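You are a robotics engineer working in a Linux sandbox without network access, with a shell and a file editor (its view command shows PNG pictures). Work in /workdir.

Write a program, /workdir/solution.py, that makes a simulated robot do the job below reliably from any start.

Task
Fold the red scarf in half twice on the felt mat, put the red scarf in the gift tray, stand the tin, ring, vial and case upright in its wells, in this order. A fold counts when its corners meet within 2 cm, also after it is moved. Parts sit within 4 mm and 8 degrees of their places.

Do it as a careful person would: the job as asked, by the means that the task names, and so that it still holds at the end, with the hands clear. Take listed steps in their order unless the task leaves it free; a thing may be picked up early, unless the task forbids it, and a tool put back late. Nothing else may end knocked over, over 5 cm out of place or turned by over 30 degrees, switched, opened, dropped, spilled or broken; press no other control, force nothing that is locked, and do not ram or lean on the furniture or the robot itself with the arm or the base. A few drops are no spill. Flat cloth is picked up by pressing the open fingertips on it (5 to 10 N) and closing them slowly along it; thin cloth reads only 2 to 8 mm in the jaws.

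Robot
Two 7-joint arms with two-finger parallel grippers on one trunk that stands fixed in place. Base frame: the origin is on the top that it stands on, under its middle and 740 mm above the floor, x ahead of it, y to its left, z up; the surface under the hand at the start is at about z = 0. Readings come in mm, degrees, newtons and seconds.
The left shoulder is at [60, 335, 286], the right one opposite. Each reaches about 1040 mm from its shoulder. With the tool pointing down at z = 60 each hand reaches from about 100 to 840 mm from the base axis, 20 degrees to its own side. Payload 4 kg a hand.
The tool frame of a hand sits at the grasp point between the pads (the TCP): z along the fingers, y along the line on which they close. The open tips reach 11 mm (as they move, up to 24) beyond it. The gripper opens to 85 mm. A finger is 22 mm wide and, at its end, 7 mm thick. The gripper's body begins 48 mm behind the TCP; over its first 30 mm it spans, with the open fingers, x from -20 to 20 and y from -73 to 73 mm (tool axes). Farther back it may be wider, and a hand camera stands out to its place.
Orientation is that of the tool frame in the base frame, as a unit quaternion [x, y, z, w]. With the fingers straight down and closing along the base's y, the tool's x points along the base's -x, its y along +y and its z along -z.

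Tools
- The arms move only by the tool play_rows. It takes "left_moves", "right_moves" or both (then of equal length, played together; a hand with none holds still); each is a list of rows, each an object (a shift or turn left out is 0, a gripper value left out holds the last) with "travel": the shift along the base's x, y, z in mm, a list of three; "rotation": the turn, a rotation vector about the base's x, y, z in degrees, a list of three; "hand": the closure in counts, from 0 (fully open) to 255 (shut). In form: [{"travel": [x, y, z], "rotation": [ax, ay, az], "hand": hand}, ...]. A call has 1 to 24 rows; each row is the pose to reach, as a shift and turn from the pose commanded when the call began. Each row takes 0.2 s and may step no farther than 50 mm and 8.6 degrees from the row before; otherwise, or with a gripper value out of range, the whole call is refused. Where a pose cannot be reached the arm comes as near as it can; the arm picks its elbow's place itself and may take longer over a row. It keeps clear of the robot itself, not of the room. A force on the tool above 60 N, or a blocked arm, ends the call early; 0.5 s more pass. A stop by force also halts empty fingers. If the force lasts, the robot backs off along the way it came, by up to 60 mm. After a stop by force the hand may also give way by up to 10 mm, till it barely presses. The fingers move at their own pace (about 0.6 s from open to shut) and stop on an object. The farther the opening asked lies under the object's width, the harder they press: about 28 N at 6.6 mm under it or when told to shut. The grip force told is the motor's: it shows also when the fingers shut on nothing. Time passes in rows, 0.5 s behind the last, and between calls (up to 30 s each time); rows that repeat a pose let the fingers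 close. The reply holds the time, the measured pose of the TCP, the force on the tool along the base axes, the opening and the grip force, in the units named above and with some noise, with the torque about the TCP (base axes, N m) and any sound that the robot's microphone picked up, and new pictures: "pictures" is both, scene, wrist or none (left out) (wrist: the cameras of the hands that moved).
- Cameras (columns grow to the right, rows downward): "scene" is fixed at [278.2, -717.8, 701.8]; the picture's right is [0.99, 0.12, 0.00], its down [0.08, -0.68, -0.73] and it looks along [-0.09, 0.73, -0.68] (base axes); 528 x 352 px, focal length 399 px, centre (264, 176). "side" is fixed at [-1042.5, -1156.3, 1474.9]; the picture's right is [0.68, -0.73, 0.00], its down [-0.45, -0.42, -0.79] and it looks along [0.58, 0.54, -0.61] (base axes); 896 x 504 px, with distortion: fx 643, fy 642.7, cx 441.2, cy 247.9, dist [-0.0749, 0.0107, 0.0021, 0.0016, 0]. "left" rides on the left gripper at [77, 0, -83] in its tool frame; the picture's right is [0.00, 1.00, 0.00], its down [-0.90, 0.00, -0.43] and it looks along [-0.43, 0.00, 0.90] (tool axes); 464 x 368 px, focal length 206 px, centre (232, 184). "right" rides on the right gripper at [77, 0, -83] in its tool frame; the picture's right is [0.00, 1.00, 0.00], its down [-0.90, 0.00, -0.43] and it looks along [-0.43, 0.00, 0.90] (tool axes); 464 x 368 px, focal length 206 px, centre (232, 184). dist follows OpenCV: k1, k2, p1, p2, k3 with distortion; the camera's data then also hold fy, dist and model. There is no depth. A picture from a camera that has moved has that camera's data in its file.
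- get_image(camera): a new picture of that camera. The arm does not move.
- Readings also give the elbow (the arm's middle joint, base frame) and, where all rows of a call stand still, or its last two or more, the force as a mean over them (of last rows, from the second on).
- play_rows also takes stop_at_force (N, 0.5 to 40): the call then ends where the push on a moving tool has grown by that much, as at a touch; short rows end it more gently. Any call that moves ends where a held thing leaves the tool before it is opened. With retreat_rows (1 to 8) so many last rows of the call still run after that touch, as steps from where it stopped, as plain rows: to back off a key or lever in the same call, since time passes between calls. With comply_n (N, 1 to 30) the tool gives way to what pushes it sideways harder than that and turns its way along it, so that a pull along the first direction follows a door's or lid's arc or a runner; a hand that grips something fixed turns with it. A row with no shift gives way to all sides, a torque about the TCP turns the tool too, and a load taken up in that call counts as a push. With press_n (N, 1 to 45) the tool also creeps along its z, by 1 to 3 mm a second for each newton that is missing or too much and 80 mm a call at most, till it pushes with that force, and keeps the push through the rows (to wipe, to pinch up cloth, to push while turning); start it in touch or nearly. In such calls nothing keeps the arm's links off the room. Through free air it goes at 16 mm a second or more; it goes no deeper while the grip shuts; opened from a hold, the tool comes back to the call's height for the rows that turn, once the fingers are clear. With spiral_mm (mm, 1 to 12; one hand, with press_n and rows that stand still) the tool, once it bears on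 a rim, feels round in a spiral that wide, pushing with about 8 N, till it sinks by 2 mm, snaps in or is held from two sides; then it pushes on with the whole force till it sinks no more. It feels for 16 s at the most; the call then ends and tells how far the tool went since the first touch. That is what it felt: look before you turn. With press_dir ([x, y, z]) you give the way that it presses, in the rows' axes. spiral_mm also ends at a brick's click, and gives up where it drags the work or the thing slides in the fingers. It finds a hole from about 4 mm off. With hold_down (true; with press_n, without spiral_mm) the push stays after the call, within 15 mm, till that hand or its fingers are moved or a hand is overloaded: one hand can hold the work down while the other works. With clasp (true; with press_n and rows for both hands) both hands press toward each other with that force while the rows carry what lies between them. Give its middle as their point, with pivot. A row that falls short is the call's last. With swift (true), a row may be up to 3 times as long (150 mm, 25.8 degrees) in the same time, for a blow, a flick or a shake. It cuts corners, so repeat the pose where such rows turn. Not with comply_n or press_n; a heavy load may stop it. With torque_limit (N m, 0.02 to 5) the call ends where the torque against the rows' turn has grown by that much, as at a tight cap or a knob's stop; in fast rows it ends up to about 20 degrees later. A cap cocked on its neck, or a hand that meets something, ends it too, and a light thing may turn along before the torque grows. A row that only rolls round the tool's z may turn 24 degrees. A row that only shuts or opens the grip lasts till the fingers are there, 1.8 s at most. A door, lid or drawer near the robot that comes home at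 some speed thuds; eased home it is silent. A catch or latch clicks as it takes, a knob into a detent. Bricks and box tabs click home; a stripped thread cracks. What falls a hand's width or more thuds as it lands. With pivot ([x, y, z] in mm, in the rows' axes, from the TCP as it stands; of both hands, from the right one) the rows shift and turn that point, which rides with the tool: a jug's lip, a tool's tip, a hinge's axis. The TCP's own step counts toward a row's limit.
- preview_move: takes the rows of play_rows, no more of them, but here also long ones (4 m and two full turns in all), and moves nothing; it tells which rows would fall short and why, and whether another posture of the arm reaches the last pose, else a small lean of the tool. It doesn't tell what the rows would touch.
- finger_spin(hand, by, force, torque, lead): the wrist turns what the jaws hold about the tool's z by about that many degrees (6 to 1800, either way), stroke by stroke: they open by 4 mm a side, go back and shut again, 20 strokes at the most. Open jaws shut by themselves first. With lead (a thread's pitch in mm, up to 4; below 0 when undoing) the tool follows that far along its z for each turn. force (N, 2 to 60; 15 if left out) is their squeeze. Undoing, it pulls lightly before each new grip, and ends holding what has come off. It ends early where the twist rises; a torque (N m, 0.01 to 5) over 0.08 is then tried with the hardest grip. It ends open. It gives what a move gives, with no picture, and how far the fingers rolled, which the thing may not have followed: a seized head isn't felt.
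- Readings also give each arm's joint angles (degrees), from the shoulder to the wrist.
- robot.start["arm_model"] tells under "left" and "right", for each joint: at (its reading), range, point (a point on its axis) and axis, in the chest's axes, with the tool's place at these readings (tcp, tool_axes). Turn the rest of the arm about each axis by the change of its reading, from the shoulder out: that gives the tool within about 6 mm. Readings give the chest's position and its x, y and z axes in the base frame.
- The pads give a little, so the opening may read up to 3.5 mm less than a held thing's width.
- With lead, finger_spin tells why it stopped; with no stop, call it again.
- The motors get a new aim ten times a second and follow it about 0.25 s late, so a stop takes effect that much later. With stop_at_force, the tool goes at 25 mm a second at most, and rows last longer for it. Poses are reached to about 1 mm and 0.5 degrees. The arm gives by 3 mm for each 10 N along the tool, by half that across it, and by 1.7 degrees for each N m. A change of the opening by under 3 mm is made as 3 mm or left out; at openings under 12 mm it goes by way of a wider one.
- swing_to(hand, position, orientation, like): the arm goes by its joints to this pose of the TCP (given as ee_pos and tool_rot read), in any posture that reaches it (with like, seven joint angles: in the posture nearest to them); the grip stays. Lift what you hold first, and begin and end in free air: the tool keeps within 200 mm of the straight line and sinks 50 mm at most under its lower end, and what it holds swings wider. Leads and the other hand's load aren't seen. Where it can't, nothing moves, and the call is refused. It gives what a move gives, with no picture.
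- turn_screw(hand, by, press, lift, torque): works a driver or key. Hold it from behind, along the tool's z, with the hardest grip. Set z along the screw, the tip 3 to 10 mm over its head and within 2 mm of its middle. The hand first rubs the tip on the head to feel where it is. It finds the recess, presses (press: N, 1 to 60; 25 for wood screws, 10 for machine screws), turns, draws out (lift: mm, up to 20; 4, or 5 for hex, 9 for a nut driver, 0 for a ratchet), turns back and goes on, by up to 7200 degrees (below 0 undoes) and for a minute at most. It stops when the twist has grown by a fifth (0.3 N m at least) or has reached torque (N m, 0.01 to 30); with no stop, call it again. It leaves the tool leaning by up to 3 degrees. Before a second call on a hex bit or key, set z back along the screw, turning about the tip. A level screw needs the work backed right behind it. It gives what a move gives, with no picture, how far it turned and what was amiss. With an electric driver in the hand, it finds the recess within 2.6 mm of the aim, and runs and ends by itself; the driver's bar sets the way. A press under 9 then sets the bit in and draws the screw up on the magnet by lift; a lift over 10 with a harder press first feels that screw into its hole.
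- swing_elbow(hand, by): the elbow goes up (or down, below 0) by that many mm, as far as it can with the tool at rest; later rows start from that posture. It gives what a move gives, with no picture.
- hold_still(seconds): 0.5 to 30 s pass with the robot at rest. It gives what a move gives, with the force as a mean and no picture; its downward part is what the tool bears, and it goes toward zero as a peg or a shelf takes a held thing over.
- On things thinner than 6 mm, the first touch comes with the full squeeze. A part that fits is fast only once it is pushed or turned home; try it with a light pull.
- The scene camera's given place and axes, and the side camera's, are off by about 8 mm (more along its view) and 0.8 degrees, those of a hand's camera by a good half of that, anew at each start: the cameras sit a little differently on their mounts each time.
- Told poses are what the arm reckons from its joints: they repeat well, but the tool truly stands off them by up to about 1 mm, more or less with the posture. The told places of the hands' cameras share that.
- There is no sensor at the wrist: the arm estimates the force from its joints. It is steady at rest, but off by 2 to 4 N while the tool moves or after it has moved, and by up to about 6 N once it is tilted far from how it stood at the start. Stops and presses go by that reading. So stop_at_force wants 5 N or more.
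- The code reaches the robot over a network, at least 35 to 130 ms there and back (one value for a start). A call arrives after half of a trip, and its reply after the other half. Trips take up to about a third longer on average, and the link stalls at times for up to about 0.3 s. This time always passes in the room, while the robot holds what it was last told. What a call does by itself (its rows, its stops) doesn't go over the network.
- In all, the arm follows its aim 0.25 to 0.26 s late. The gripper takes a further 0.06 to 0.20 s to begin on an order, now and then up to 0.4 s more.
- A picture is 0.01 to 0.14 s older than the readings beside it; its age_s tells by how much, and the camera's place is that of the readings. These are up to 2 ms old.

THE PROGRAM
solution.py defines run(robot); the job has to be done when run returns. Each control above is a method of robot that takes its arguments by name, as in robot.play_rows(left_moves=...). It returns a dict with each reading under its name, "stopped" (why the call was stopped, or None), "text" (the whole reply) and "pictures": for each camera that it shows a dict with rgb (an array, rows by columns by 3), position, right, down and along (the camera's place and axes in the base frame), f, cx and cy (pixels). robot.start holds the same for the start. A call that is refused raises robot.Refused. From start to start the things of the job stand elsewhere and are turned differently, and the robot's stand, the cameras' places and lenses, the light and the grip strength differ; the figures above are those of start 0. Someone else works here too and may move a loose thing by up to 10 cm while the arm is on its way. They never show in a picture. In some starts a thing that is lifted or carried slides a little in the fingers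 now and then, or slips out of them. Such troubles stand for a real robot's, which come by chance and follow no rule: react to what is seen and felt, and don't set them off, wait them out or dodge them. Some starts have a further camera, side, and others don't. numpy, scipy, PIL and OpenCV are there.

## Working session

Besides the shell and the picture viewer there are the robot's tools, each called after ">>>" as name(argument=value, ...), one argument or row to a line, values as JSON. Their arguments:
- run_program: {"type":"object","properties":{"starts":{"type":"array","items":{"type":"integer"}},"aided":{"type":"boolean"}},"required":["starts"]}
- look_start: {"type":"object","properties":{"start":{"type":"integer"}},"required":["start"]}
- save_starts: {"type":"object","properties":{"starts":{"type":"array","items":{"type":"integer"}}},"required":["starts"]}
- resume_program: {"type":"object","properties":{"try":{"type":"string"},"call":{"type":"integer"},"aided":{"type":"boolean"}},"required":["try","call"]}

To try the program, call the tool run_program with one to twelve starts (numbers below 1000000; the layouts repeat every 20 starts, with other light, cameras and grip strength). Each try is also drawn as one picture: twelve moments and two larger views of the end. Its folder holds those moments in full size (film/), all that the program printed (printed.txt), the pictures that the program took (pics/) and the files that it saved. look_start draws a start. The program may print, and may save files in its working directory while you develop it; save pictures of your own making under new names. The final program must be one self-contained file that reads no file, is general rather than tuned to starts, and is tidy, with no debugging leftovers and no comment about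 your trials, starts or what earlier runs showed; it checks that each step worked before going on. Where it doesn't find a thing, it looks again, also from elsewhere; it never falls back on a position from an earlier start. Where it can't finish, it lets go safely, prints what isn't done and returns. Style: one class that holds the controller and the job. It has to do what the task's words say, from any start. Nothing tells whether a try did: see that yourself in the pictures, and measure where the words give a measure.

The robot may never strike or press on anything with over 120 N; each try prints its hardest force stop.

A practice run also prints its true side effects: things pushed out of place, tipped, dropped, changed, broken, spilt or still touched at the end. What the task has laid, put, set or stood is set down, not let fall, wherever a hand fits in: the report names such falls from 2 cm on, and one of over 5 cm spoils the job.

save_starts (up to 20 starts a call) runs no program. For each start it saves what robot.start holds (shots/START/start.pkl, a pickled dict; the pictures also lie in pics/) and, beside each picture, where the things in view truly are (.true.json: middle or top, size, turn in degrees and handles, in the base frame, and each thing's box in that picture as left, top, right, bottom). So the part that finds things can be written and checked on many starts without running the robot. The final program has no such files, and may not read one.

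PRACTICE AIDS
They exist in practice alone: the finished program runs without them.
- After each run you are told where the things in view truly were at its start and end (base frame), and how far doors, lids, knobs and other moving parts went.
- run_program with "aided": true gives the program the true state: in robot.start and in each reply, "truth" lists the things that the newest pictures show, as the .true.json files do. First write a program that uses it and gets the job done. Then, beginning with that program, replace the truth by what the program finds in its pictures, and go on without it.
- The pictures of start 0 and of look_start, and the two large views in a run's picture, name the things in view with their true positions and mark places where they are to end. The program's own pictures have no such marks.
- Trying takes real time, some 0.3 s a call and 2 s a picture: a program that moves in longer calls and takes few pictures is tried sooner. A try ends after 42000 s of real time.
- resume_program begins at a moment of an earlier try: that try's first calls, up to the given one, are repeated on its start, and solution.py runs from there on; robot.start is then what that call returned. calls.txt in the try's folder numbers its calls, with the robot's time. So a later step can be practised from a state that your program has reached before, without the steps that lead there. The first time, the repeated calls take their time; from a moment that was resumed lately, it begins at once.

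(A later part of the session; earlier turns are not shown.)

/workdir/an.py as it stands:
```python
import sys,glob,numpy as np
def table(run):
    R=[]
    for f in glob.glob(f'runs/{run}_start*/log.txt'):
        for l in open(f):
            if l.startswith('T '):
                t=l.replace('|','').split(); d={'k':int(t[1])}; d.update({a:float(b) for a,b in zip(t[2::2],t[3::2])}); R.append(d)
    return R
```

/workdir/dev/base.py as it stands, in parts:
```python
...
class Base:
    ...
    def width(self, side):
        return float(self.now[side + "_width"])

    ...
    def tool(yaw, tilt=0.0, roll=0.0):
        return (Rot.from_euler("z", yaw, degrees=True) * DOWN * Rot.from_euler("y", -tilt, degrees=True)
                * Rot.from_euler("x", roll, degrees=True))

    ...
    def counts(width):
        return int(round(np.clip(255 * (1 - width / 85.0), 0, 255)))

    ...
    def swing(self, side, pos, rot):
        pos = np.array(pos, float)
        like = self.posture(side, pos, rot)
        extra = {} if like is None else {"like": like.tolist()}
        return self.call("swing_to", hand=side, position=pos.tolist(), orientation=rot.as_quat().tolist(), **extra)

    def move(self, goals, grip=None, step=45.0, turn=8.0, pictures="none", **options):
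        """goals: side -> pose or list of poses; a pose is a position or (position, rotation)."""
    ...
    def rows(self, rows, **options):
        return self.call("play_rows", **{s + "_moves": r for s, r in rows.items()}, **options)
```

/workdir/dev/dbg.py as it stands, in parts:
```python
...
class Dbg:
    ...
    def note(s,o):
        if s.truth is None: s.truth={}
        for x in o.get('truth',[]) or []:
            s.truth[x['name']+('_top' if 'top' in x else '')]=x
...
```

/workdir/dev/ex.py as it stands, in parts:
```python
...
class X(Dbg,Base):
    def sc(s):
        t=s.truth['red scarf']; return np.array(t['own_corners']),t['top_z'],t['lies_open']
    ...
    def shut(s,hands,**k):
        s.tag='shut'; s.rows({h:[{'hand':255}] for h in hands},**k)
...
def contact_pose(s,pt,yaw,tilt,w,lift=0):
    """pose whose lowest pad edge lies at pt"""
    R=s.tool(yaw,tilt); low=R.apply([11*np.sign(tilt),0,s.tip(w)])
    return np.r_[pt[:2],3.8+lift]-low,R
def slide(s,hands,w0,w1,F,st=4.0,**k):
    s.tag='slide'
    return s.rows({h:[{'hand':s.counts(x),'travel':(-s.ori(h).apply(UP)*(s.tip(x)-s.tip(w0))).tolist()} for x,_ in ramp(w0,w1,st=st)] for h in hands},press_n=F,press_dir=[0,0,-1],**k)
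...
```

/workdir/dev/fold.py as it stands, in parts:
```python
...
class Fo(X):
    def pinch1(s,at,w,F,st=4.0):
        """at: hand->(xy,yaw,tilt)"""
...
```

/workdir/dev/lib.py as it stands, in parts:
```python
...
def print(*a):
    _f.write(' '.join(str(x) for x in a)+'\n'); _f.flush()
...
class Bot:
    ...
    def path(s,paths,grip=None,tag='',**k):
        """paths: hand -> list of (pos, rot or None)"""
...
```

```bash
cd /workdir
cat > solution.py <<'EOF'
import sys; sys.path.insert(0,'/workdir/dev')
from fold import *
def run(robot):
    b=Fo(robot); b.note(robot.start); rng=np.random.default_rng(START)
    c=np.array(b.truth['red scarf']['centre'][:2]); Y={'left':270,'right':90}
    for h,sg in (('left',1),('right',-1)): b.swing(h,np.r_[c+[0,sg*163],100],b.tool(Y[h]))
    for k,(end,d) in enumerate(((0,180),(0,105),(1,105),(0,45),(1,45))):
        F,w,tilt,ins,off,st=[rng.choice(v).item() for v in ((9,18,30,42),(18,23,28,33),(0,0,20),(12,17,24),(0,3,-3),(2,4))]
        C=b.sc()[0][:,:2]; at={}; g=lambda:[round(360-np.linalg.norm(b.sc()[0][i]-b.sc()[0][j])) for i,j in ((0,3),(1,2))]; g0=g()
        for h,(i,j) in (('left',(0,3)),('right',(1,2))):
            if end: i,j=j,i
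            u=(C[j]-C[i])/np.linalg.norm(C[j]-C[i]); at[h]=(C[i]+u*d+[off,-ins if h=='left' else ins],Y[h],tilt)
        b.pinch1(at,w,F,st); g1=g()
        log('T',k,'F',F,'w',w,'tilt',tilt,'ins',ins,'off',off,'st',st,'| WL',b.width('left'),'WR',b.width('right'),'gL',g1[0]-g0[0],'gR',g1[1]-g0[1])
        b.tag='open'; b.rows({h:[{'hand':b.counts(16)}] for h in SIDES})
        for i in range(2):
            if b.move({h:np.r_[b.pos(h)[:2],75] for h in SIDES}): break
EOF
```

```text
(no output)
```

>>> run_program(
  starts=[480,500,520,540,560,580,600,620,640,660,680,700],
  aided=true,
)

```text
start 480: the program ran to its end; ended at 106 s after 37 calls; force stops 0; side effects: none; picture: runs/015_start480/film.png
truly, at the start (base frame, mm): red scarf middle [400.0, 353.0, 3.0], its own corners [[220.0, 533.0, 3.0], [220.0, 173.0, 3.0], [580.0, 173.0, 3.0], [580.0, 533.0, 3.0]], 100% lying open; felt mat top [460.0, 373.0, 3.0], turned 90.0 degrees; gift tray top [292.0, -37.0, 4.0], turned 90.0 degrees; hair pin tin middle [81.0, -224.0, 13.0], turned -163.0 degrees; wooden scarf ring middle [187.0, -309.0, 13.0], turned 4.0 degrees; glitter vial middle [101.0, -143.0, 21.0], turned -26.0 degrees; brooch case middle [392.0, -306.0, 15.0], turned -133.0 degrees; small wicker basket middle [504.0, -78.0, 20.0], turned -91.0 degrees; gift tray middle [292.0, -77.0, 15.0], turned -90.0 degrees; bare hair stick middle [232.0, -446.0, 22.0], turned -90.0 degrees
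truly, at the end (base frame, mm): red scarf middle [395.0, 359.0, 5.0], its own corners [[279.0, 534.0, 3.0], [269.0, 192.0, 3.0], [506.0, 189.0, 23.0], [526.0, 531.0, 3.0]], 73% lying open; felt mat top [460.0, 373.0, 3.0], turned 90.0 degrees; gift tray top [292.0, -37.0, 4.0], turned 90.0 degrees; hair pin tin middle [81.0, -224.0, 13.0], turned -163.0 degrees; wooden scarf ring middle [187.0, -309.0, 13.0], turned 4.0 degrees; glitter vial middle [101.0, -143.0, 21.0], turned -26.0 degrees; brooch case middle [392.0, -306.0, 15.0], turned -133.0 degrees; small wicker basket middle [504.0, -78.0, 20.0], turned -91.0 degrees; folded teal t-shirt middle [345.0, 768.0, 31.0], turned -89.0 degrees; folded teal t-shirt middle [355.0, 772.0, 10.0], turned -91.0 degrees; wicker basket middle [645.0, 843.0, 45.0], turned -90.0 degrees; teal t-shirt middle [648.0, 852.0, 40.0], its own corners (two of the hem, then the upper outer ends) [[569.0, 847.0, 9.0], [641.0, 856.0, 9.0], [697.0, 754.0, 9.0], [593.0, 929.0, 9.0]], the middle of its top edge [732.0, 830.0, 13.0], 20% lying open; gift tray middle [292.0, -77.0, 15.0], turned -90.0 degrees

start 500: the program ran to its end; ended at 92 s after 33 calls; force stops 0; side effects: none; picture: runs/015_start500/film.png
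truly, at the start (base frame, mm): red scarf middle [400.0, 353.0, 3.0], its own corners [[220.0, 533.0, 3.0], [220.0, 173.0, 3.0], [580.0, 173.0, 3.0], [580.0, 533.0, 3.0]], 100% lying open; felt mat top [460.0, 373.0, 3.0], turned 90.0 degrees; gift tray top [292.0, -37.0, 4.0], turned 90.0 degrees; hair pin tin middle [81.0, -224.0, 13.0], turned -163.0 degrees; wooden scarf ring middle [187.0, -309.0, 13.0], turned 4.0 degrees; glitter vial middle [101.0, -143.0, 21.0], turned -26.0 degrees; brooch case middle [392.0, -306.0, 15.0], turned -133.0 degrees; small wicker basket middle [504.0, -78.0, 20.0], turned -91.0 degrees; gift tray middle [292.0, -77.0, 15.0], turned -90.0 degrees
truly, at the end (base frame, mm): red scarf middle [404.0, 352.0, 5.0], its own corners [[288.0, 528.0, 3.0], [282.0, 187.0, 3.0], [513.0, 173.0, 3.0], [518.0, 517.0, 3.0]], 66% lying open; felt mat top [460.0, 373.0, 3.0], turned 90.0 degrees; gift tray top [292.0, -37.0, 4.0], turned 90.0 degrees; hair pin tin middle [81.0, -224.0, 13.0], turned -163.0 degrees; wooden scarf ring middle [187.0, -309.0, 13.0], turned 4.0 degrees; glitter vial middle [101.0, -143.0, 21.0], turned -26.0 degrees; brooch case middle [392.0, -306.0, 15.0], turned -133.0 degrees; small wicker basket middle [504.0, -78.0, 20.0], turned -91.0 degrees; folded teal t-shirt middle [345.0, 768.0, 31.0], turned -89.0 degrees; folded teal t-shirt middle [355.0, 772.0, 10.0], turned -91.0 degrees; gift tray middle [292.0, -77.0, 15.0], turned -90.0 degrees; wicker basket middle [645.0, 843.0, 45.0], turned -90.0 degrees

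start 520: the program ran to its end; ended at 97 s after 35 calls; force stops 0; side effects: none; picture: runs/015_start520/film.png
truly, at the start (base frame, mm): red scarf middle [400.0, 353.0, 3.0], its own corners [[220.0, 533.0, 3.0], [220.0, 173.0, 3.0], [580.0, 173.0, 3.0], [580.0, 533.0, 3.0]], 100% lying open; felt mat top [460.0, 373.0, 3.0], turned 90.0 degrees; gift tray top [292.0, -37.0, 4.0], turned 90.0 degrees; hair pin tin middle [81.0, -224.0, 13.0], turned -163.0 degrees; wooden scarf ring middle [187.0, -309.0, 13.0], turned 4.0 degrees; glitter vial middle [101.0, -143.0, 21.0], turned -26.0 degrees; brooch case middle [392.0, -306.0, 15.0], turned -133.0 degrees; small wicker basket middle [504.0, -78.0, 20.0], turned -91.0 degrees; gift tray middle [292.0, -77.0, 15.0], turned -90.0 degrees; bare hair stick middle [232.0, -446.0, 22.0], turned -90.0 degrees; bare hair stick middle [232.0, -484.0, 22.0], turned -90.0 degrees; stick rest middle [210.0, -485.0, 11.0], turned -90.0 degrees
truly, at the end (base frame, mm): red scarf middle [383.0, 362.0, 6.0], its own corners [[272.0, 539.0, 3.0], [278.0, 186.0, 3.0], [488.0, 185.0, 3.0], [497.0, 529.0, 3.0]], 64% lying open; felt mat top [460.0, 373.0, 3.0], turned 90.0 degrees; gift tray top [292.0, -37.0, 4.0], turned 90.0 degrees; hair pin tin middle [81.0, -224.0, 13.0], turned -163.0 degrees; wooden scarf ring middle [187.0, -309.0, 13.0], turned 4.0 degrees; glitter vial middle [101.0, -143.0, 21.0], turned -26.0 degrees; brooch case middle [392.0, -306.0, 15.0], turned -133.0 degrees; folded teal t-shirt middle [345.0, 768.0, 31.0], turned -89.0 degrees; folded teal t-shirt middle [355.0, 772.0, 10.0], turned -91.0 degrees; small wicker basket middle [504.0, -78.0, 20.0], turned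 -91.0 degrees; gift tray middle [292.0, -77.0, 15.0], turned -90.0 degrees; wicker basket middle [645.0, 843.0, 45.0], turned -90.0 degrees; teal t-shirt middle [648.0, 852.0, 40.0], its own corners (two of the hem, then the upper outer ends) [[569.0, 847.0, 9.0], [641.0, 856.0, 9.0], [697.0, 754.0, 9.0], [593.0, 929.0, 9.0]], the middle of its top edge [732.0, 830.0, 13.0], 20% lying open

start 540: the program ran to its end; ended at 106 s after 36 calls; force stops 0; side effects: none; picture: runs/015_start540/film.png
truly, at the start (base frame, mm): red scarf middle [400.0, 353.0, 3.0], its own corners [[220.0, 533.0, 3.0], [220.0, 173.0, 3.0], [580.0, 173.0, 3.0], [580.0, 533.0, 3.0]], 100% lying open; felt mat top [460.0, 373.0, 3.0], turned 90.0 degrees; gift tray top [292.0, -37.0, 4.0], turned 90.0 degrees; hair pin tin middle [81.0, -224.0, 13.0], turned -163.0 degrees; wooden scarf ring middle [187.0, -309.0, 13.0], turned 4.0 degrees; glitter vial middle [101.0, -143.0, 21.0], turned -26.0 degrees; brooch case middle [392.0, -306.0, 15.0], turned -133.0 degrees; small wicker basket middle [504.0, -78.0, 20.0], turned -91.0 degrees; gift tray middle [292.0, -77.0, 15.0], turned -90.0 degrees; bare hair stick middle [232.0, -446.0, 22.0], turned -90.0 degrees; bare hair stick middle [232.0, -484.0, 22.0], turned -90.0 degrees
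truly, at the end (base frame, mm): red scarf middle [402.0, 355.0, 5.0], its own corners [[269.0, 527.0, 3.0], [284.0, 181.0, 3.0], [524.0, 195.0, 20.0], [522.0, 532.0, 3.0]], 68% lying open; felt mat top [460.0, 373.0, 3.0], turned 90.0 degrees; gift tray top [292.0, -37.0, 4.0], turned 90.0 degrees; hair pin tin middle [81.0, -224.0, 13.0], turned -163.0 degrees; wooden scarf ring middle [187.0, -309.0, 13.0], turned 4.0 degrees; glitter vial middle [101.0, -143.0, 21.0], turned -26.0 degrees; brooch case middle [392.0, -306.0, 15.0], turned -133.0 degrees; small wicker basket middle [504.0, -78.0, 20.0], turned -91.0 degrees; folded teal t-shirt middle [345.0, 768.0, 31.0], turned -89.0 degrees; folded teal t-shirt middle [355.0, 772.0, 10.0], turned -91.0 degrees; wicker basket middle [645.0, 843.0, 45.0], turned -90.0 degrees; gift tray middle [292.0, -77.0, 15.0], turned -90.0 degrees; teal t-shirt middle [648.0, 852.0, 40.0], its own corners (two of the hem, then the upper outer ends) [[569.0, 847.0, 9.0], [641.0, 856.0, 9.0], [697.0, 754.0, 9.0], [593.0, 929.0, 9.0]], the middle of its top edge [732.0, 830.0, 13.0], 20% lying open

start 560: the program ran to its end; ended at 88 s after 35 calls; force stops 0; side effects: none; picture: runs/015_start560/film.png
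truly, at the start (base frame, mm): red scarf middle [400.0, 353.0, 3.0], its own corners [[220.0, 533.0, 3.0], [220.0, 173.0, 3.0], [580.0, 173.0, 3.0], [580.0, 533.0, 3.0]], 100% lying open; felt mat top [460.0, 373.0, 3.0], turned 90.0 degrees; gift tray top [292.0, -38.0, 4.0], turned 90.0 degrees; hair pin tin middle [81.0, -224.0, 13.0], turned -163.0 degrees; wooden scarf ring middle [187.0, -309.0, 13.0], turned 4.0 degrees; glitter vial middle [101.0, -143.0, 21.0], turned -26.0 degrees; brooch case middle [392.0, -306.0, 15.0], turned -133.0 degrees; small wicker basket middle [504.0, -79.0, 20.0], turned -91.0 degrees; gift tray middle [292.0, -78.0, 15.0], turned -90.0 degrees; bare hair stick middle [232.0, -447.0, 22.0], turned -90.0 degrees
truly, at the end (base frame, mm): red scarf middle [390.0, 355.0, 4.0], its own corners [[272.0, 537.0, 3.0], [269.0, 195.0, 3.0], [510.0, 174.0, 3.0], [516.0, 528.0, 3.0]], 71% lying open; felt mat top [460.0, 373.0, 3.0], turned 90.0 degrees; gift tray top [292.0, -38.0, 4.0], turned 90.0 degrees; hair pin tin middle [81.0, -224.0, 13.0], turned -163.0 degrees; wooden scarf ring middle [187.0, -309.0, 13.0], turned 4.0 degrees; glitter vial middle [101.0, -143.0, 21.0], turned -26.0 degrees; brooch case middle [392.0, -306.0, 15.0], turned -133.0 degrees; small wicker basket middle [504.0, -79.0, 20.0], turned -91.0 degrees; folded teal t-shirt middle [345.0, 768.0, 31.0], turned -89.0 degrees; folded teal t-shirt middle [355.0, 772.0, 10.0], turned -91.0 degrees; gift tray middle [292.0, -78.0, 15.0], turned -90.0 degrees; wicker basket middle [645.0, 842.0, 45.0], turned -90.0 degrees

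start 580: the program ran to its end; ended at 100 s after 36 calls; force stops 0; side effects: none; picture: runs/015_start580/film.png
truly, at the start (base frame, mm): red scarf middle [400.0, 353.0, 3.0], its own corners [[220.0, 533.0, 3.0], [220.0, 173.0, 3.0], [580.0, 173.0, 3.0], [580.0, 533.0, 3.0]], 100% lying open; felt mat top [460.0, 373.0, 3.0], turned 90.0 degrees; gift tray top [292.0, -37.0, 4.0], turned 90.0 degrees; hair pin tin middle [81.0, -224.0, 13.0], turned -163.0 degrees; wooden scarf ring middle [187.0, -309.0, 13.0], turned 4.0 degrees; glitter vial middle [101.0, -143.0, 21.0], turned -26.0 degrees; brooch case middle [392.0, -306.0, 15.0], turned -133.0 degrees; small wicker basket middle [504.0, -78.0, 20.0], turned -91.0 degrees; gift tray middle [292.0, -77.0, 15.0], turned -90.0 degrees; bare hair stick middle [232.0, -446.0, 22.0], turned -90.0 degrees
truly, at the end (base frame, mm): red scarf middle [393.0, 359.0, 4.0], its own corners [[269.0, 533.0, 3.0], [281.0, 186.0, 3.0], [518.0, 186.0, 14.0], [518.0, 522.0, 9.0]], 69% lying open; felt mat top [460.0, 373.0, 3.0], turned 90.0 degrees; gift tray top [292.0, -37.0, 4.0], turned 90.0 degrees; hair pin tin middle [81.0, -224.0, 13.0], turned -163.0 degrees; wooden scarf ring middle [187.0, -309.0, 13.0], turned 4.0 degrees; glitter vial middle [101.0, -143.0, 21.0], turned -26.0 degrees; brooch case middle [392.0, -306.0, 15.0], turned -133.0 degrees; folded teal t-shirt middle [345.0, 768.0, 31.0], turned -89.0 degrees; small wicker basket middle [504.0, -78.0, 20.0], turned -91.0 degrees; folded teal t-shirt middle [355.0, 772.0, 10.0], turned -91.0 degrees; wicker basket middle [645.0, 843.0, 45.0], turned -90.0 degrees; gift tray middle [292.0, -77.0, 15.0], turned -90.0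 degrees; teal t-shirt middle [648.0, 852.0, 40.0], its own corners (two of the hem, then the upper outer ends) [[569.0, 847.0, 9.0], [641.0, 856.0, 9.0], [697.0, 754.0, 9.0], [593.0, 929.0, 9.0]], the middle of its top edge [732.0, 830.0, 13.0], 20% lying open

start 600: the program ran to its end; ended at 117 s after 36 calls; force stops 0; side effects: none; picture: runs/015_start600/film.png
truly, at the start (base frame, mm): red scarf middle [400.0, 353.0, 3.0], its own corners [[220.0, 533.0, 3.0], [220.0, 173.0, 3.0], [580.0, 173.0, 3.0], [580.0, 533.0, 3.0]], 100% lying open; felt mat top [460.0, 373.0, 3.0], turned 90.0 degrees; gift tray top [292.0, -38.0, 4.0], turned 90.0 degrees; hair pin tin middle [81.0, -224.0, 13.0], turned -163.0 degrees; wooden scarf ring middle [187.0, -309.0, 13.0], turned 4.0 degrees; glitter vial middle [101.0, -143.0, 21.0], turned -26.0 degrees; brooch case middle [392.0, -306.0, 15.0], turned -133.0 degrees; small wicker basket middle [504.0, -79.0, 20.0], turned -91.0 degrees; gift tray middle [292.0, -78.0, 15.0], turned -90.0 degrees; bare hair stick middle [232.0, -447.0, 22.0], turned -90.0 degrees; bare hair stick middle [232.0, -485.0, 22.0], turned -90.0 degrees; stick rest middle [210.0, -485.0, 11.0], turned -90.0 degrees; bare hair stick middle [232.0, -523.0, 22.0], turned -90.0 degrees; hair stick pattern card middle [619.0, -645.0, 133.0], turned -90.0 degrees
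truly, at the end (base frame, mm): red scarf middle [392.0, 358.0, 4.0], its own corners [[268.0, 538.0, 3.0], [262.0, 180.0, 3.0], [510.0, 189.0, 3.0], [499.0, 526.0, 3.0]], 68% lying open; felt mat top [460.0, 373.0, 3.0], turned 90.0 degrees; gift tray top [292.0, -38.0, 4.0], turned 90.0 degrees; hair pin tin middle [81.0, -224.0, 13.0], turned -163.0 degrees; wooden scarf ring middle [187.0, -309.0, 13.0], turned 4.0 degrees; glitter vial middle [101.0, -143.0, 21.0], turned -26.0 degrees; brooch case middle [392.0, -306.0, 15.0], turned -133.0 degrees; folded teal t-shirt middle [345.0, 768.0, 31.0], turned -89.0 degrees; small wicker basket middle [504.0, -79.0, 20.0], turned -91.0 degrees; folded teal t-shirt middle [355.0, 772.0, 10.0], turned -91.0 degrees; wicker basket middle [645.0, 842.0, 45.0], turned -90.0 degrees; gift tray middle [292.0, -78.0, 15.0], turned -90.0 degrees; teal t-shirt middle [648.0, 852.0, 40.0], its own corners (two of the hem, then the upper outer ends) [[569.0, 847.0, 9.0], [641.0, 856.0, 9.0], [697.0, 753.0, 9.0], [593.0, 929.0, 9.0]], the middle of its top edge [732.0, 829.0, 13.0], 20% lying open

start 620: the program ran to its end; ended at 95 s after 38 calls; force stops 0; side effects: none; picture: runs/015_start620/film.png
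truly, at the start (base frame, mm): red scarf middle [400.0, 353.0, 3.0], its own corners [[220.0, 533.0, 3.0], [220.0, 173.0, 3.0], [580.0, 173.0, 3.0], [580.0, 533.0, 3.0]], 100% lying open; felt mat top [460.0, 373.0, 3.0], turned 90.0 degrees; gift tray top [292.0, -38.0, 4.0], turned 90.0 degrees; hair pin tin middle [81.0, -224.0, 13.0], turned -163.0 degrees; wooden scarf ring middle [187.0, -309.0, 13.0], turned 4.0 degrees; glitter vial middle [101.0, -143.0, 21.0], turned -26.0 degrees; brooch case middle [392.0, -306.0, 15.0], turned -133.0 degrees; small wicker basket middle [504.0, -79.0, 20.0], turned -91.0 degrees; gift tray middle [292.0, -78.0, 15.0], turned -90.0 degrees
truly, at the end (base frame, mm): red scarf middle [403.0, 358.0, 4.0], its own corners [[272.0, 535.0, 3.0], [283.0, 183.0, 3.0], [524.0, 186.0, 3.0], [522.0, 525.0, 3.0]], 71% lying open; felt mat top [460.0, 373.0, 3.0], turned 90.0 degrees; gift tray top [292.0, -38.0, 4.0], turned 90.0 degrees; hair pin tin middle [81.0, -224.0, 13.0], turned -163.0 degrees; wooden scarf ring middle [187.0, -309.0, 13.0], turned 4.0 degrees; glitter vial middle [101.0, -143.0, 21.0], turned -26.0 degrees; brooch case middle [392.0, -306.0, 15.0], turned -133.0 degrees; small wicker basket middle [504.0, -79.0, 20.0], turned -91.0 degrees; folded teal t-shirt middle [345.0, 768.0, 31.0], turned -89.0 degrees; folded teal t-shirt middle [355.0, 772.0, 10.0], turned -91.0 degrees; wicker basket middle [645.0, 842.0, 45.0], turned -90.0 degrees; teal t-shirt middle [648.0, 852.0, 40.0], its own corners (two of the hem, then the upper outer ends) [[569.0, 847.0, 9.0], [641.0, 856.0, 9.0], [697.0, 753.0, 9.0], [593.0, 929.0, 9.0]], the middle of its top edge [732.0, 829.0, 13.0], 20% lying open; gift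 tray middle [292.0, -78.0, 15.0], turned -90.0 degrees

start 640: the program ran to its end; ended at 100 s after 37 calls; force stops 0; side effects: none; picture: runs/015_start640/film.png
truly, at the start (base frame, mm): red scarf middle [400.0, 353.0, 3.0], its own corners [[220.0, 533.0, 3.0], [220.0, 173.0, 3.0], [580.0, 173.0, 3.0], [580.0, 533.0, 3.0]], 100% lying open; felt mat top [460.0, 373.0, 3.0], turned 90.0 degrees; gift tray top [292.0, -38.0, 4.0], turned 90.0 degrees; hair pin tin middle [81.0, -224.0, 13.0], turned -163.0 degrees; wooden scarf ring middle [187.0, -309.0, 13.0], turned 4.0 degrees; glitter vial middle [101.0, -143.0, 21.0], turned -26.0 degrees; brooch case middle [392.0, -306.0, 15.0], turned -133.0 degrees; small wicker basket middle [504.0, -79.0, 20.0], turned -91.0 degrees; gift tray middle [292.0, -78.0, 15.0], turned -90.0 degrees; bare hair stick middle [232.0, -447.0, 22.0], turned -90.0 degrees; bare hair stick middle [232.0, -485.0, 22.0], turned -90.0 degrees; stick rest middle [210.0, -485.0, 11.0], turned -90.0 degrees; bare hair stick middle [232.0, -523.0, 22.0], turned -90.0 degrees; hair stick pattern card middle [619.0, -645.0, 133.0], turned -90.0 degrees
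truly, at the end (base frame, mm): red scarf middle [390.0, 358.0, 5.0], its own corners [[274.0, 536.0, 13.0], [256.0, 196.0, 12.0], [508.0, 180.0, 3.0], [523.0, 519.0, 3.0]], 71% lying open; felt mat top [460.0, 373.0, 3.0], turned 90.0 degrees; gift tray top [292.0, -38.0, 4.0], turned 90.0 degrees; hair pin tin middle [81.0, -224.0, 13.0], turned -163.0 degrees; wooden scarf ring middle [187.0, -309.0, 13.0], turned 4.0 degrees; glitter vial middle [101.0, -143.0, 21.0], turned -26.0 degrees; brooch case middle [392.0, -306.0, 15.0], turned -133.0 degrees; small wicker basket middle [504.0, -79.0, 20.0], turned -91.0 degrees; folded teal t-shirt middle [345.0, 768.0, 31.0], turned -89.0 degrees; folded teal t-shirt middle [355.0, 772.0, 10.0], turned -91.0 degrees; gift tray middle [292.0, -78.0, 15.0], turned -90.0 degrees; wicker basket middle [645.0, 842.0, 45.0], turned -90.0 degrees; teal t-shirt middle [648.0, 852.0, 40.0], its own corners (two of the hem, then the upper outer ends) [[569.0, 847.0, 9.0], [641.0, 856.0, 9.0], [697.0, 753.0, 9.0], [593.0, 929.0, 9.0]], the middle of its top edge [732.0, 829.0, 13.0], 20% lying open

start 660: the program ran to its end; ended at 94 s after 37 calls; force stops 0; side effects: none; picture: runs/015_start660/film.png
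truly, at the start (base frame, mm): red scarf middle [400.0, 353.0, 3.0], its own corners [[220.0, 533.0, 3.0], [220.0, 173.0, 3.0], [580.0, 173.0, 3.0], [580.0, 533.0, 3.0]], 100% lying open; felt mat top [460.0, 373.0, 3.0], turned 90.0 degrees; gift tray top [292.0, -37.0, 4.0], turned 90.0 degrees; hair pin tin middle [81.0, -224.0, 13.0], turned -163.0 degrees; wooden scarf ring middle [187.0, -309.0, 13.0], turned 4.0 degrees; glitter vial middle [101.0, -143.0, 21.0], turned -26.0 degrees; brooch case middle [392.0, -306.0, 15.0], turned -133.0 degrees; small wicker basket middle [504.0, -78.0, 20.0], turned -91.0 degrees; gift tray middle [292.0, -77.0, 15.0], turned -90.0 degrees
truly, at the end (base frame, mm): red scarf middle [386.0, 357.0, 4.0], its own corners [[281.0, 532.0, 3.0], [260.0, 198.0, 8.0], [500.0, 171.0, 3.0], [512.0, 514.0, 10.0]], 67% lying open; felt mat top [460.0, 373.0, 3.0], turned 90.0 degrees; gift tray top [292.0, -37.0, 4.0], turned 90.0 degrees; hair pin tin middle [81.0, -224.0, 13.0], turned -163.0 degrees; wooden scarf ring middle [187.0, -309.0, 13.0], turned 4.0 degrees; glitter vial middle [101.0, -143.0, 21.0], turned -26.0 degrees; brooch case middle [392.0, -306.0, 15.0], turned -133.0 degrees; small wicker basket middle [504.0, -78.0, 20.0], turned -91.0 degrees; folded teal t-shirt middle [345.0, 768.0, 31.0], turned -89.0 degrees; folded teal t-shirt middle [355.0, 772.0, 10.0], turned -91.0 degrees; gift tray middle [292.0, -77.0, 15.0], turned -90.0 degrees; wicker basket middle [645.0, 843.0, 45.0], turned -90.0 degrees; teal t-shirt middle [648.0, 852.0, 40.0], its own corners (two of the hem, then the upper outer ends) [[569.0, 847.0, 9.0], [641.0, 856.0, 9.0], [697.0, 754.0, 9.0], [593.0, 929.0, 9.0]], the middle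 of its top edge [732.0, 830.0, 13.0], 20% lying open

start 680: the program ran to its end; ended at 110 s after 37 calls; force stops 0; side effects: none; picture: runs/015_start680/film.png
truly, at the start (base frame, mm): red scarf middle [400.0, 353.0, 3.0], its own corners [[220.0, 533.0, 3.0], [220.0, 173.0, 3.0], [580.0, 173.0, 3.0], [580.0, 533.0, 3.0]], 100% lying open; felt mat top [460.0, 373.0, 3.0], turned 90.0 degrees; gift tray top [292.0, -37.0, 4.0], turned 90.0 degrees; hair pin tin middle [81.0, -224.0, 13.0], turned -163.0 degrees; wooden scarf ring middle [187.0, -309.0, 13.0], turned 4.0 degrees; glitter vial middle [101.0, -143.0, 21.0], turned -26.0 degrees; brooch case middle [392.0, -306.0, 15.0], turned -133.0 degrees; small wicker basket middle [504.0, -78.0, 20.0], turned -91.0 degrees; gift tray middle [292.0, -77.0, 15.0], turned -90.0 degrees
truly, at the end (base frame, mm): red scarf middle [404.0, 357.0, 4.0], its own corners [[271.0, 529.0, 3.0], [289.0, 184.0, 3.0], [532.0, 184.0, 3.0], [517.0, 536.0, 3.0]], 70% lying open; felt mat top [460.0, 373.0, 3.0], turned 90.0 degrees; gift tray top [292.0, -37.0, 4.0], turned 90.0 degrees; hair pin tin middle [81.0, -224.0, 13.0], turned -163.0 degrees; wooden scarf ring middle [187.0, -309.0, 13.0], turned 4.0 degrees; glitter vial middle [101.0, -143.0, 21.0], turned -26.0 degrees; brooch case middle [392.0, -306.0, 15.0], turned -133.0 degrees; small wicker basket middle [504.0, -78.0, 20.0], turned -91.0 degrees; folded teal t-shirt middle [345.0, 768.0, 31.0], turned -89.0 degrees; folded teal t-shirt middle [355.0, 772.0, 10.0], turned -91.0 degrees; wicker basket middle [645.0, 843.0, 45.0], turned -90.0 degrees; gift tray middle [292.0, -77.0, 15.0], turned -90.0 degrees;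 teal t-shirt middle [648.0, 852.0, 40.0], its own corners (two of the hem, then the upper outer ends) [[569.0, 847.0, 9.0], [641.0, 856.0, 9.0], [697.0, 754.0, 9.0], [593.0, 929.0, 9.0]], the middle of its top edge [732.0, 830.0, 13.0], 20% lying open

start 700: the program ran to its end; ended at 92 s after 35 calls; force stops 0; side effects: none; picture: runs/015_start700/film.png
truly, at the start (base frame, mm): red scarf middle [400.0, 353.0, 3.0], its own corners [[220.0, 533.0, 3.0], [220.0, 173.0, 3.0], [580.0, 173.0, 3.0], [580.0, 533.0, 3.0]], 100% lying open; felt mat top [460.0, 373.0, 3.0], turned 90.0 degrees; gift tray top [292.0, -37.0, 4.0], turned 90.0 degrees; hair pin tin middle [81.0, -224.0, 13.0], turned -163.0 degrees; wooden scarf ring middle [187.0, -309.0, 13.0], turned 4.0 degrees; glitter vial middle [101.0, -143.0, 21.0], turned -26.0 degrees; brooch case middle [392.0, -306.0, 15.0], turned -133.0 degrees; small wicker basket middle [504.0, -78.0, 20.0], turned -91.0 degrees; gift tray middle [292.0, -77.0, 15.0], turned -90.0 degrees
truly, at the end (base frame, mm): red scarf middle [401.0, 359.0, 5.0], its own corners [[285.0, 545.0, 3.0], [273.0, 193.0, 3.0], [516.0, 174.0, 3.0], [526.0, 520.0, 4.0]], 69% lying open; felt mat top [460.0, 373.0, 3.0], turned 90.0 degrees; gift tray top [292.0, -37.0, 4.0], turned 90.0 degrees; hair pin tin middle [81.0, -224.0, 13.0], turned -163.0 degrees; wooden scarf ring middle [187.0, -309.0, 13.0], turned 4.0 degrees; glitter vial middle [101.0, -143.0, 21.0], turned -26.0 degrees; brooch case middle [392.0, -306.0, 15.0], turned -133.0 degrees; small wicker basket middle [504.0, -78.0, 20.0], turned -91.0 degrees; folded teal t-shirt middle [345.0, 768.0, 31.0], turned -89.0 degrees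; folded teal t-shirt middle [355.0, 772.0, 10.0], turned -91.0 degrees; gift tray middle [292.0, -77.0, 15.0], turned -90.0 degrees; wicker basket middle [645.0, 843.0, 45.0], turned -90.0 degrees; teal t-shirt middle [648.0, 852.0, 40.0], its own corners (two of the hem, then the upper outer ends) [[569.0, 847.0, 9.0], [641.0, 856.0, 9.0], [697.0, 754.0, 9.0], [593.0, 929.0, 9.0]], the middle of its top edge [732.0, 830.0, 13.0], 20% lying open
```

```bash
cd /workdir; python3 -c "
from an import *
R=table('015')
for r in sorted(R,key=lambda r:(r['w'],r['F'],r['tilt'])): print(*[f'{k}={v:g}' for k,v in r.items()])
"
```

```text
k=0 F=9 w=18 tilt=0 ins=12 off=-3 st=2 WL=0 WR=0 gL=28 gR=24
k=3 F=9 w=18 tilt=0 ins=17 off=0 st=4 WL=0 WR=0 gL=35 gR=22
k=4 F=18 w=18 tilt=0 ins=12 off=-3 st=4 WL=0 WR=0 gL=17 gR=24
k=1 F=18 w=18 tilt=0 ins=12 off=0 st=4 WL=0 WR=0 gL=24 gR=19
k=2 F=18 w=18 tilt=0 ins=24 off=-3 st=2 WL=0 WR=0 gL=24 gR=22
k=3 F=18 w=18 tilt=0 ins=17 off=0 st=4 WL=0.7 WR=0 gL=24 gR=21
k=0 F=18 w=18 tilt=0 ins=12 off=-3 st=4 WL=0 WR=1.2 gL=23 gR=19
k=3 F=18 w=18 tilt=0 ins=24 off=0 st=4 WL=1.3 WR=0 gL=13 gR=15
k=3 F=18 w=18 tilt=20 ins=24 off=3 st=2 WL=1.1 WR=0 gL=26 gR=13
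k=1 F=30 w=18 tilt=0 ins=24 off=3 st=2 WL=1.2 WR=0 gL=21 gR=22
k=4 F=30 w=18 tilt=0 ins=12 off=0 st=4 WL=0 WR=0 gL=17 gR=25
k=0 F=42 w=18 tilt=0 ins=12 off=3 st=4 WL=0.7 WR=0 gL=33 gR=25
k=1 F=42 w=18 tilt=20 ins=12 off=-3 st=4 WL=0 WR=0 gL=23 gR=25
k=1 F=9 w=23 tilt=0 ins=24 off=0 st=2 WL=0 WR=0 gL=55 gR=50
k=1 F=9 w=23 tilt=0 ins=17 off=-3 st=4 WL=0 WR=0 gL=27 gR=29
k=0 F=9 w=23 tilt=20 ins=12 off=3 st=4 WL=1.3 WR=0 gL=32 gR=30
k=4 F=9 w=23 tilt=20 ins=12 off=3 st=2 WL=0 WR=0 gL=30 gR=26
k=4 F=9 w=23 tilt=20 ins=12 off=-3 st=4 WL=0 WR=0 gL=22 gR=35
k=2 F=9 w=23 tilt=20 ins=24 off=-3 st=2 WL=0 WR=0 gL=34 gR=30
k=0 F=18 w=23 tilt=0 ins=24 off=-3 st=2 WL=0 WR=0 gL=33 gR=27
k=4 F=18 w=23 tilt=0 ins=12 off=-3 st=2 WL=0 WR=1.2 gL=31 gR=17
k=0 F=18 w=23 tilt=0 ins=12 off=0 st=2 WL=2.3 WR=0.3 gL=22 gR=22
k=1 F=18 w=23 tilt=0 ins=24 off=-3 st=2 WL=0 WR=0 gL=27 gR=26
k=0 F=18 w=23 tilt=20 ins=17 off=-3 st=2 WL=0 WR=1.2 gL=35 gR=34
k=4 F=30 w=23 tilt=0 ins=24 off=0 st=4 WL=0 WR=0 gL=24 gR=18
k=2 F=30 w=23 tilt=0 ins=24 off=3 st=4 WL=0 WR=0 gL=25 gR=26
k=2 F=30 w=23 tilt=0 ins=12 off=3 st=4 WL=1.2 WR=0 gL=25 gR=35
k=2 F=30 w=23 tilt=0 ins=24 off=3 st=4 WL=0 WR=0 gL=23 gR=22
k=2 F=30 w=23 tilt=20 ins=24 off=3 st=4 WL=1.3 WR=0.3 gL=26 gR=27
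k=0 F=42 w=23 tilt=0 ins=12 off=3 st=4 WL=0 WR=0 gL=26 gR=34
k=2 F=42 w=23 tilt=0 ins=12 off=-3 st=2 WL=0 WR=0 gL=29 gR=23
k=2 F=42 w=23 tilt=0 ins=24 off=-3 st=4 WL=0.4 WR=0 gL=12 gR=14
k=2 F=42 w=23 tilt=0 ins=12 off=-3 st=4 WL=0 WR=0 gL=22 gR=23
k=2 F=42 w=23 tilt=0 ins=12 off=0 st=4 WL=0 WR=0 gL=22 gR=26
k=4 F=42 w=23 tilt=20 ins=17 off=0 st=2 WL=0 WR=0 gL=21 gR=31
k=2 F=9 w=28 tilt=0 ins=17 off=0 st=4 WL=0 WR=1.5 gL=30 gR=31
k=1 F=9 w=28 tilt=0 ins=17 off=-3 st=4 WL=0 WR=0 gL=35 gR=34
k=4 F=9 w=28 tilt=0 ins=17 off=-3 st=2 WL=0 WR=0 gL=25 gR=44
k=3 F=18 w=28 tilt=0 ins=24 off=3 st=2 WL=0 WR=0 gL=30 gR=26
k=2 F=30 w=28 tilt=0 ins=12 off=0 st=4 WL=1.6 WR=1.6 gL=13 gR=18
k=4 F=30 w=28 tilt=0 ins=24 off=3 st=4 WL=0 WR=1.2 gL=26 gR=33
k=0 F=30 w=28 tilt=0 ins=24 off=3 st=4 WL=1.8 WR=0 gL=30 gR=32
k=0 F=42 w=28 tilt=0 ins=17 off=3 st=2 WL=0 WR=0 gL=32 gR=33
k=3 F=42 w=28 tilt=0 ins=24 off=0 st=4 WL=1.6 WR=1.6 gL=23 gR=24
k=0 F=42 w=28 tilt=0 ins=17 off=-3 st=4 WL=0 WR=0 gL=30 gR=36
k=1 F=42 w=28 tilt=0 ins=24 off=-3 st=2 WL=0 WR=0 gL=34 gR=33
k=1 F=42 w=28 tilt=20 ins=17 off=-3 st=2 WL=0.4 WR=0 gL=29 gR=33
k=4 F=42 w=28 tilt=20 ins=24 off=0 st=2 WL=2 WR=0 gL=27 gR=31
k=3 F=42 w=28 tilt=20 ins=24 off=-3 st=2 WL=1.9 WR=1.9 gL=31 gR=31
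k=3 F=9 w=33 tilt=0 ins=12 off=-3 st=2 WL=1.6 WR=0 gL=21 gR=22
k=4 F=9 w=33 tilt=0 ins=12 off=3 st=2 WL=0 WR=0 gL=36 gR=31
k=1 F=9 w=33 tilt=0 ins=24 off=3 st=2 WL=0 WR=0 gL=47 gR=38
k=3 F=9 w=33 tilt=20 ins=12 off=3 st=2 WL=0 WR=0 gL=33 gR=39
k=3 F=18 w=33 tilt=20 ins=24 off=3 st=2 WL=0.8 WR=1.5 gL=28 gR=42
k=4 F=30 w=33 tilt=0 ins=24 off=-3 st=2 WL=1.5 WR=1.5 gL=31 gR=33
k=1 F=42 w=33 tilt=0 ins=24 off=3 st=4 WL=0 WR=1.9 gL=36 gR=34
k=3 F=42 w=33 tilt=0 ins=17 off=0 st=4 WL=1.9 WR=1.9 gL=31 gR=29
k=1 F=42 w=33 tilt=20 ins=24 off=0 st=2 WL=2.4 WR=2 gL=34 gR=35
k=3 F=42 w=33 tilt=20 ins=12 off=-3 st=4 WL=2.8 WR=1.6 gL=40 gR=33
k=0 F=42 w=33 tilt=20 ins=17 off=3 st=4 WL=0 WR=0 gL=34 gR=33
```

```bash
cd /workdir
python3 -c "
from an import *
R=table('013')
for r in R:
  if r['k']<4: print(*[f'{k}={v:g}' for k,v in r.items()])
"
```

```text
k=0 F=44 w=52 tilt=0 ins=21 off=0 f=42 t0=3 g0=0 closed=24 t1=3 g1=27 t2=3 g2=33
k=1 F=20 w=36 tilt=0 ins=21 off=12 f=20 t0=3 g0=0 closed=23 t1=18 g1=28 t2=16 g2=10
k=2 F=44 w=44 tilt=12 ins=30 off=12 f=44 t0=15 g0=35 closed=25 t1=20 g1=58 t2=17 g2=43
k=3 F=44 w=28 tilt=25 ins=21 off=0 f=33 t0=17 g0=11 closed=24 t1=18 g1=36 t2=18 g2=30
k=0 F=44 w=44 tilt=0 ins=3 off=6 f=44 t0=3 g0=0 closed=24 t1=17 g1=26 t2=12 g2=13
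k=1 F=10 w=36 tilt=12 ins=3 off=6 f=10 t0=13 g0=0 closed=23 t1=18 g1=22 t2=17 g2=12
k=2 F=20 w=28 tilt=0 ins=21 off=12 f=22 t0=17 g0=21 closed=23 t1=18 g1=46 t2=19 g2=28
k=3 F=44 w=28 tilt=25 ins=3 off=0 f=36 t0=18 g0=13 closed=23 t1=18 g1=13 t2=18 g2=13
k=0 F=10 w=44 tilt=12 ins=21 off=0 f=11 t0=3 g0=0 closed=21 t1=10 g1=26 t2=19 g2=32
k=1 F=20 w=28 tilt=12 ins=12 off=6 f=21 t0=16 g0=0 closed=23 t1=16 g1=16 t2=15 g2=14
k=2 F=30 w=36 tilt=0 ins=12 off=0 f=29 t0=15 g0=29 closed=25 t1=15 g1=29 t2=15 g2=29
k=3 F=10 w=52 tilt=12 ins=30 off=0 f=10 t0=15 g0=13 closed=22 t1=20 g1=37 t2=15 g2=18
k=0 F=10 w=44 tilt=12 ins=21 off=0 f=11 t0=3 g0=0 closed=20 t1=3 g1=27 t2=22 g2=27
k=1 F=30 w=52 tilt=0 ins=12 off=0 f=30 t0=21 g0=0 closed=21 t1=20 g1=23 t2=20 g2=17
k=2 F=44 w=44 tilt=12 ins=12 off=12 f=44 t0=19 g0=32 closed=0 t1=19 g1=31 t2=17 g2=29
k=3 F=44 w=36 tilt=25 ins=30 off=0 f=33 t0=17 g0=19 closed=23 t1=19 g1=45 t2=20 g2=28
k=0 F=30 w=44 tilt=25 ins=21 off=12 f=30 t0=3 g0=0 closed=22 t1=3 g1=25 t2=3 g2=26
k=1 F=30 w=28 tilt=0 ins=12 off=6 f=29 t0=3 g0=0 closed=22 t1=20 g1=27 t2=18 g2=14
k=2 F=20 w=44 tilt=25 ins=12 off=12 f=19 t0=18 g0=25 closed=21 t1=18 g1=28 t2=18 g2=27
k=3 F=10 w=36 tilt=0 ins=21 off=12 f=10 t0=18 g0=19 closed=22 t1=18 g1=42 t2=18 g2=22
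k=0 F=10 w=36 tilt=12 ins=3 off=12 f=9 t0=3 g0=0 closed=22 t1=3 g1=17 t2=12 g2=12
k=1 F=10 w=52 tilt=25 ins=30 off=12 f=11 t0=11 g0=0 closed=22 t1=12 g1=26 t2=17 g2=29
k=2 F=44 w=44 tilt=0 ins=30 off=12 f=42 t0=17 g0=11 closed=25 t1=18 g1=42 t2=17 g2=27
k=3 F=44 w=28 tilt=12 ins=21 off=0 f=35 t0=17 g0=28 closed=28 t1=18 g1=64 t2=19 g2=60
k=0 F=20 w=52 tilt=0 ins=3 off=6 f=20 t0=3 g0=0 closed=24 t1=3 g1=26 t2=3 g2=22
k=1 F=20 w=28 tilt=12 ins=12 off=6 f=19 t0=3 g0=-1 closed=22 t1=14 g1=35 t2=18 g2=34
k=2 F=20 w=44 tilt=0 ins=21 off=12 f=20 t0=37 g0=21 closed=24 t1=37 g1=45 t2=36 g2=24
k=3 F=20 w=36 tilt=25 ins=12 off=6 f=20 t0=36 g0=42 closed=22 t1=21 g1=41 t2=17 g2=39
k=0 F=44 w=52 tilt=12 ins=3 off=0 f=42 t0=3 g0=0 closed=24 t1=3 g1=26 t2=3 g2=27
k=1 F=44 w=44 tilt=25 ins=21 off=0 f=36 t0=4 g0=0 closed=24 t1=18 g1=31 t2=17 g2=25
k=2 F=20 w=52 tilt=0 ins=21 off=0 f=21 t0=18 g0=28 closed=24 t1=20 g1=55 t2=19 g2=37
k=3 F=44 w=44 tilt=25 ins=30 off=0 f=34 t0=19 g0=26 closed=35 t1=24 g1=59 t2=20 g2=41
k=0 F=30 w=44 tilt=0 ins=21 off=0 f=30 t0=3 g0=0 closed=23 t1=3 g1=30 t2=7 g2=34
k=1 F=44 w=28 tilt=0 ins=12 off=6 f=37 t0=7 g0=-1 closed=22 t1=22 g1=27 t2=18 g2=21
k=2 F=10 w=52 tilt=25 ins=12 off=0 f=10 t0=18 g0=33 closed=21 t1=21 g1=55 t2=18 g2=37
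k=3 F=20 w=44 tilt=12 ins=30 off=6 f=18 t0=18 g0=21 closed=24 t1=19 g1=51 t2=18 g2=27
k=0 F=10 w=44 tilt=0 ins=21 off=0 f=12 t0=3 g0=0 closed=22 t1=3 g1=31 t2=10 g2=24
k=1 F=10 w=44 tilt=0 ins=30 off=6 f=10 t0=8 g0=0 closed=22 t1=8 g1=26 t2=13 g2=27
k=2 F=20 w=44 tilt=12 ins=21 off=0 f=21 t0=12 g0=22 closed=23 t1=17 g1=44 t2=15 g2=28
k=3 F=20 w=44 tilt=0 ins=21 off=0 f=20 t0=14 g0=28 closed=22 t1=23 g1=52 t2=15 g2=29
```

```bash
cd /workdir; ls runs/015_start660/film runs/014_start240/film; python3 -c "import mujoco; print(mujoco.__version__)"; ls dev
```

```text
runs/014_start240/film:
00_0s.png
01_11s.png
02_18s.png
03_24s.png
04_30s.png
05_38s.png
06_43s.png
07_49s.png
08_54s.png
09_59s.png
10_67s.png
11_70s.png

runs/015_start660/film:
00_0s.png
01_11s.png
02_26s.png
03_38s.png
04_43s.png
05_49s.png
06_54s.png
07_61s.png
08_67s.png
09_82s.png
10_90s.png
11_94s.png
3.10.0
MUJOCO_LOG.TXT
__pycache__
base.py
dbg.py
ex.py
fold.py
lib.py
sim.py
sim2.py
viz.py
```

```bash
cd /workdir
cat >> dev/fold.py <<'EOF'
    def pinch2(s,at,w,F,mode,a,st=4.0,dragdir=(0,1)):
        hs=list(at); bias=a if mode==1 else 0
        s.tag='down'; s.move({h:[s.contact_pose(p,y+bias,t,w,25),s.contact_pose(p,y+bias,t,w,1)] for h,(p,y,t) in at.items()},grip=w)
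        s.tag='press'; s.rows({h:[{}]*4 for h in hs},press_n=F,press_dir=[0,0,-1])
        ws=np.arange(w-st,9,-st); n=len(ws); rows=[]
        tw=np.interp(np.arange(n),[0,1,2,3,max(n-1,4)],[.5,.8,1,1,0])*(-a if mode==2 else 0)
        dr=np.minimum(np.arange(1,n+1),3)*(a if mode==3 else 0)
        for x,t,d in zip(ws,tw,dr): rows.append({'hand':s.counts(x),'travel':[d*dragdir[0],d*dragdir[1],s.tip(x)-s.tip(w)],'rotation':[0,0,t]})
        s.tag='slide'; s.rows({h:rows for h in hs},press_n=F,press_dir=[0,0,-1])
        if F>12: s.rows({h:[{}]*3 for h in hs},press_n=8,press_dir=[0,0,-1])
        for i in range(2):
            x=max(s.width(h) for h in hs)
            if x<15: break
            s.slide(hs,x,8,8,st)
        s.shut(hs)
EOF
cat > solution.py <<'EOF'
import sys; sys.path.insert(0,'/workdir/dev')
from fold import *
def run(robot):
    b=Fo(robot); b.note(robot.start); rng=np.random.default_rng(START)
    c=np.array(b.truth['red scarf']['centre'][:2]); Y={'left':270,'right':180-90}
    for h,sg in (('left',1),('right',-1)): b.swing(h,np.r_[c+[0,sg*163],100],b.tool(Y[h]))
    V=[(1,12),(1,22),(2,12),(2,22),(3,10),(3,25)]
    for k,(end,d) in enumerate(((0,180),(0,105),(1,105),(0,45),(1,45))):
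        mode,a=V[(START//20+k)%6]; F,w=(9,30)[START//120%2],(33,40,48)[rng.integers(3)]
        C=b.sc()[0][:,:2]; at={}; g=lambda:np.array([np.r_[360-np.linalg.norm(b.sc()[0][i]-b.sc()[0][j]),(b.sc()[0][i]-b.sc()[0][j])[1]] for i,j in ((0,3),(1,2))]).round(); g0=g()
        for h,(i,j) in (('left',(0,3)),('right',(1,2))):
            if end: i,j=j,i
            u=(C[j]-C[i])/np.linalg.norm(C[j]-C[i]); at[h]=(C[i]+u*d+[0,-20 if h=='left' else 20],Y[h],0)
        b.pinch2(at,w,F,mode,a,dragdir=(0,-1 if C[:,1].mean()>330 else 1)); dg=g()-g0
        log('T',k,'mode',mode,'a',a,'F',F,'w',w,'| WL',b.width('left'),'WR',b.width('right'),'gL',dg[0,0],'gR',dg[1,0],'sL',dg[0,1],'sR',dg[1,1])
        b.tag='open'; b.rows({h:[{'hand':b.counts(16)}] for h in SIDES})
        for i in range(2):
            if b.move({h:np.r_[b.pos(h)[:2],75] for h in SIDES}): break
EOF
```

```text
(no output)
```

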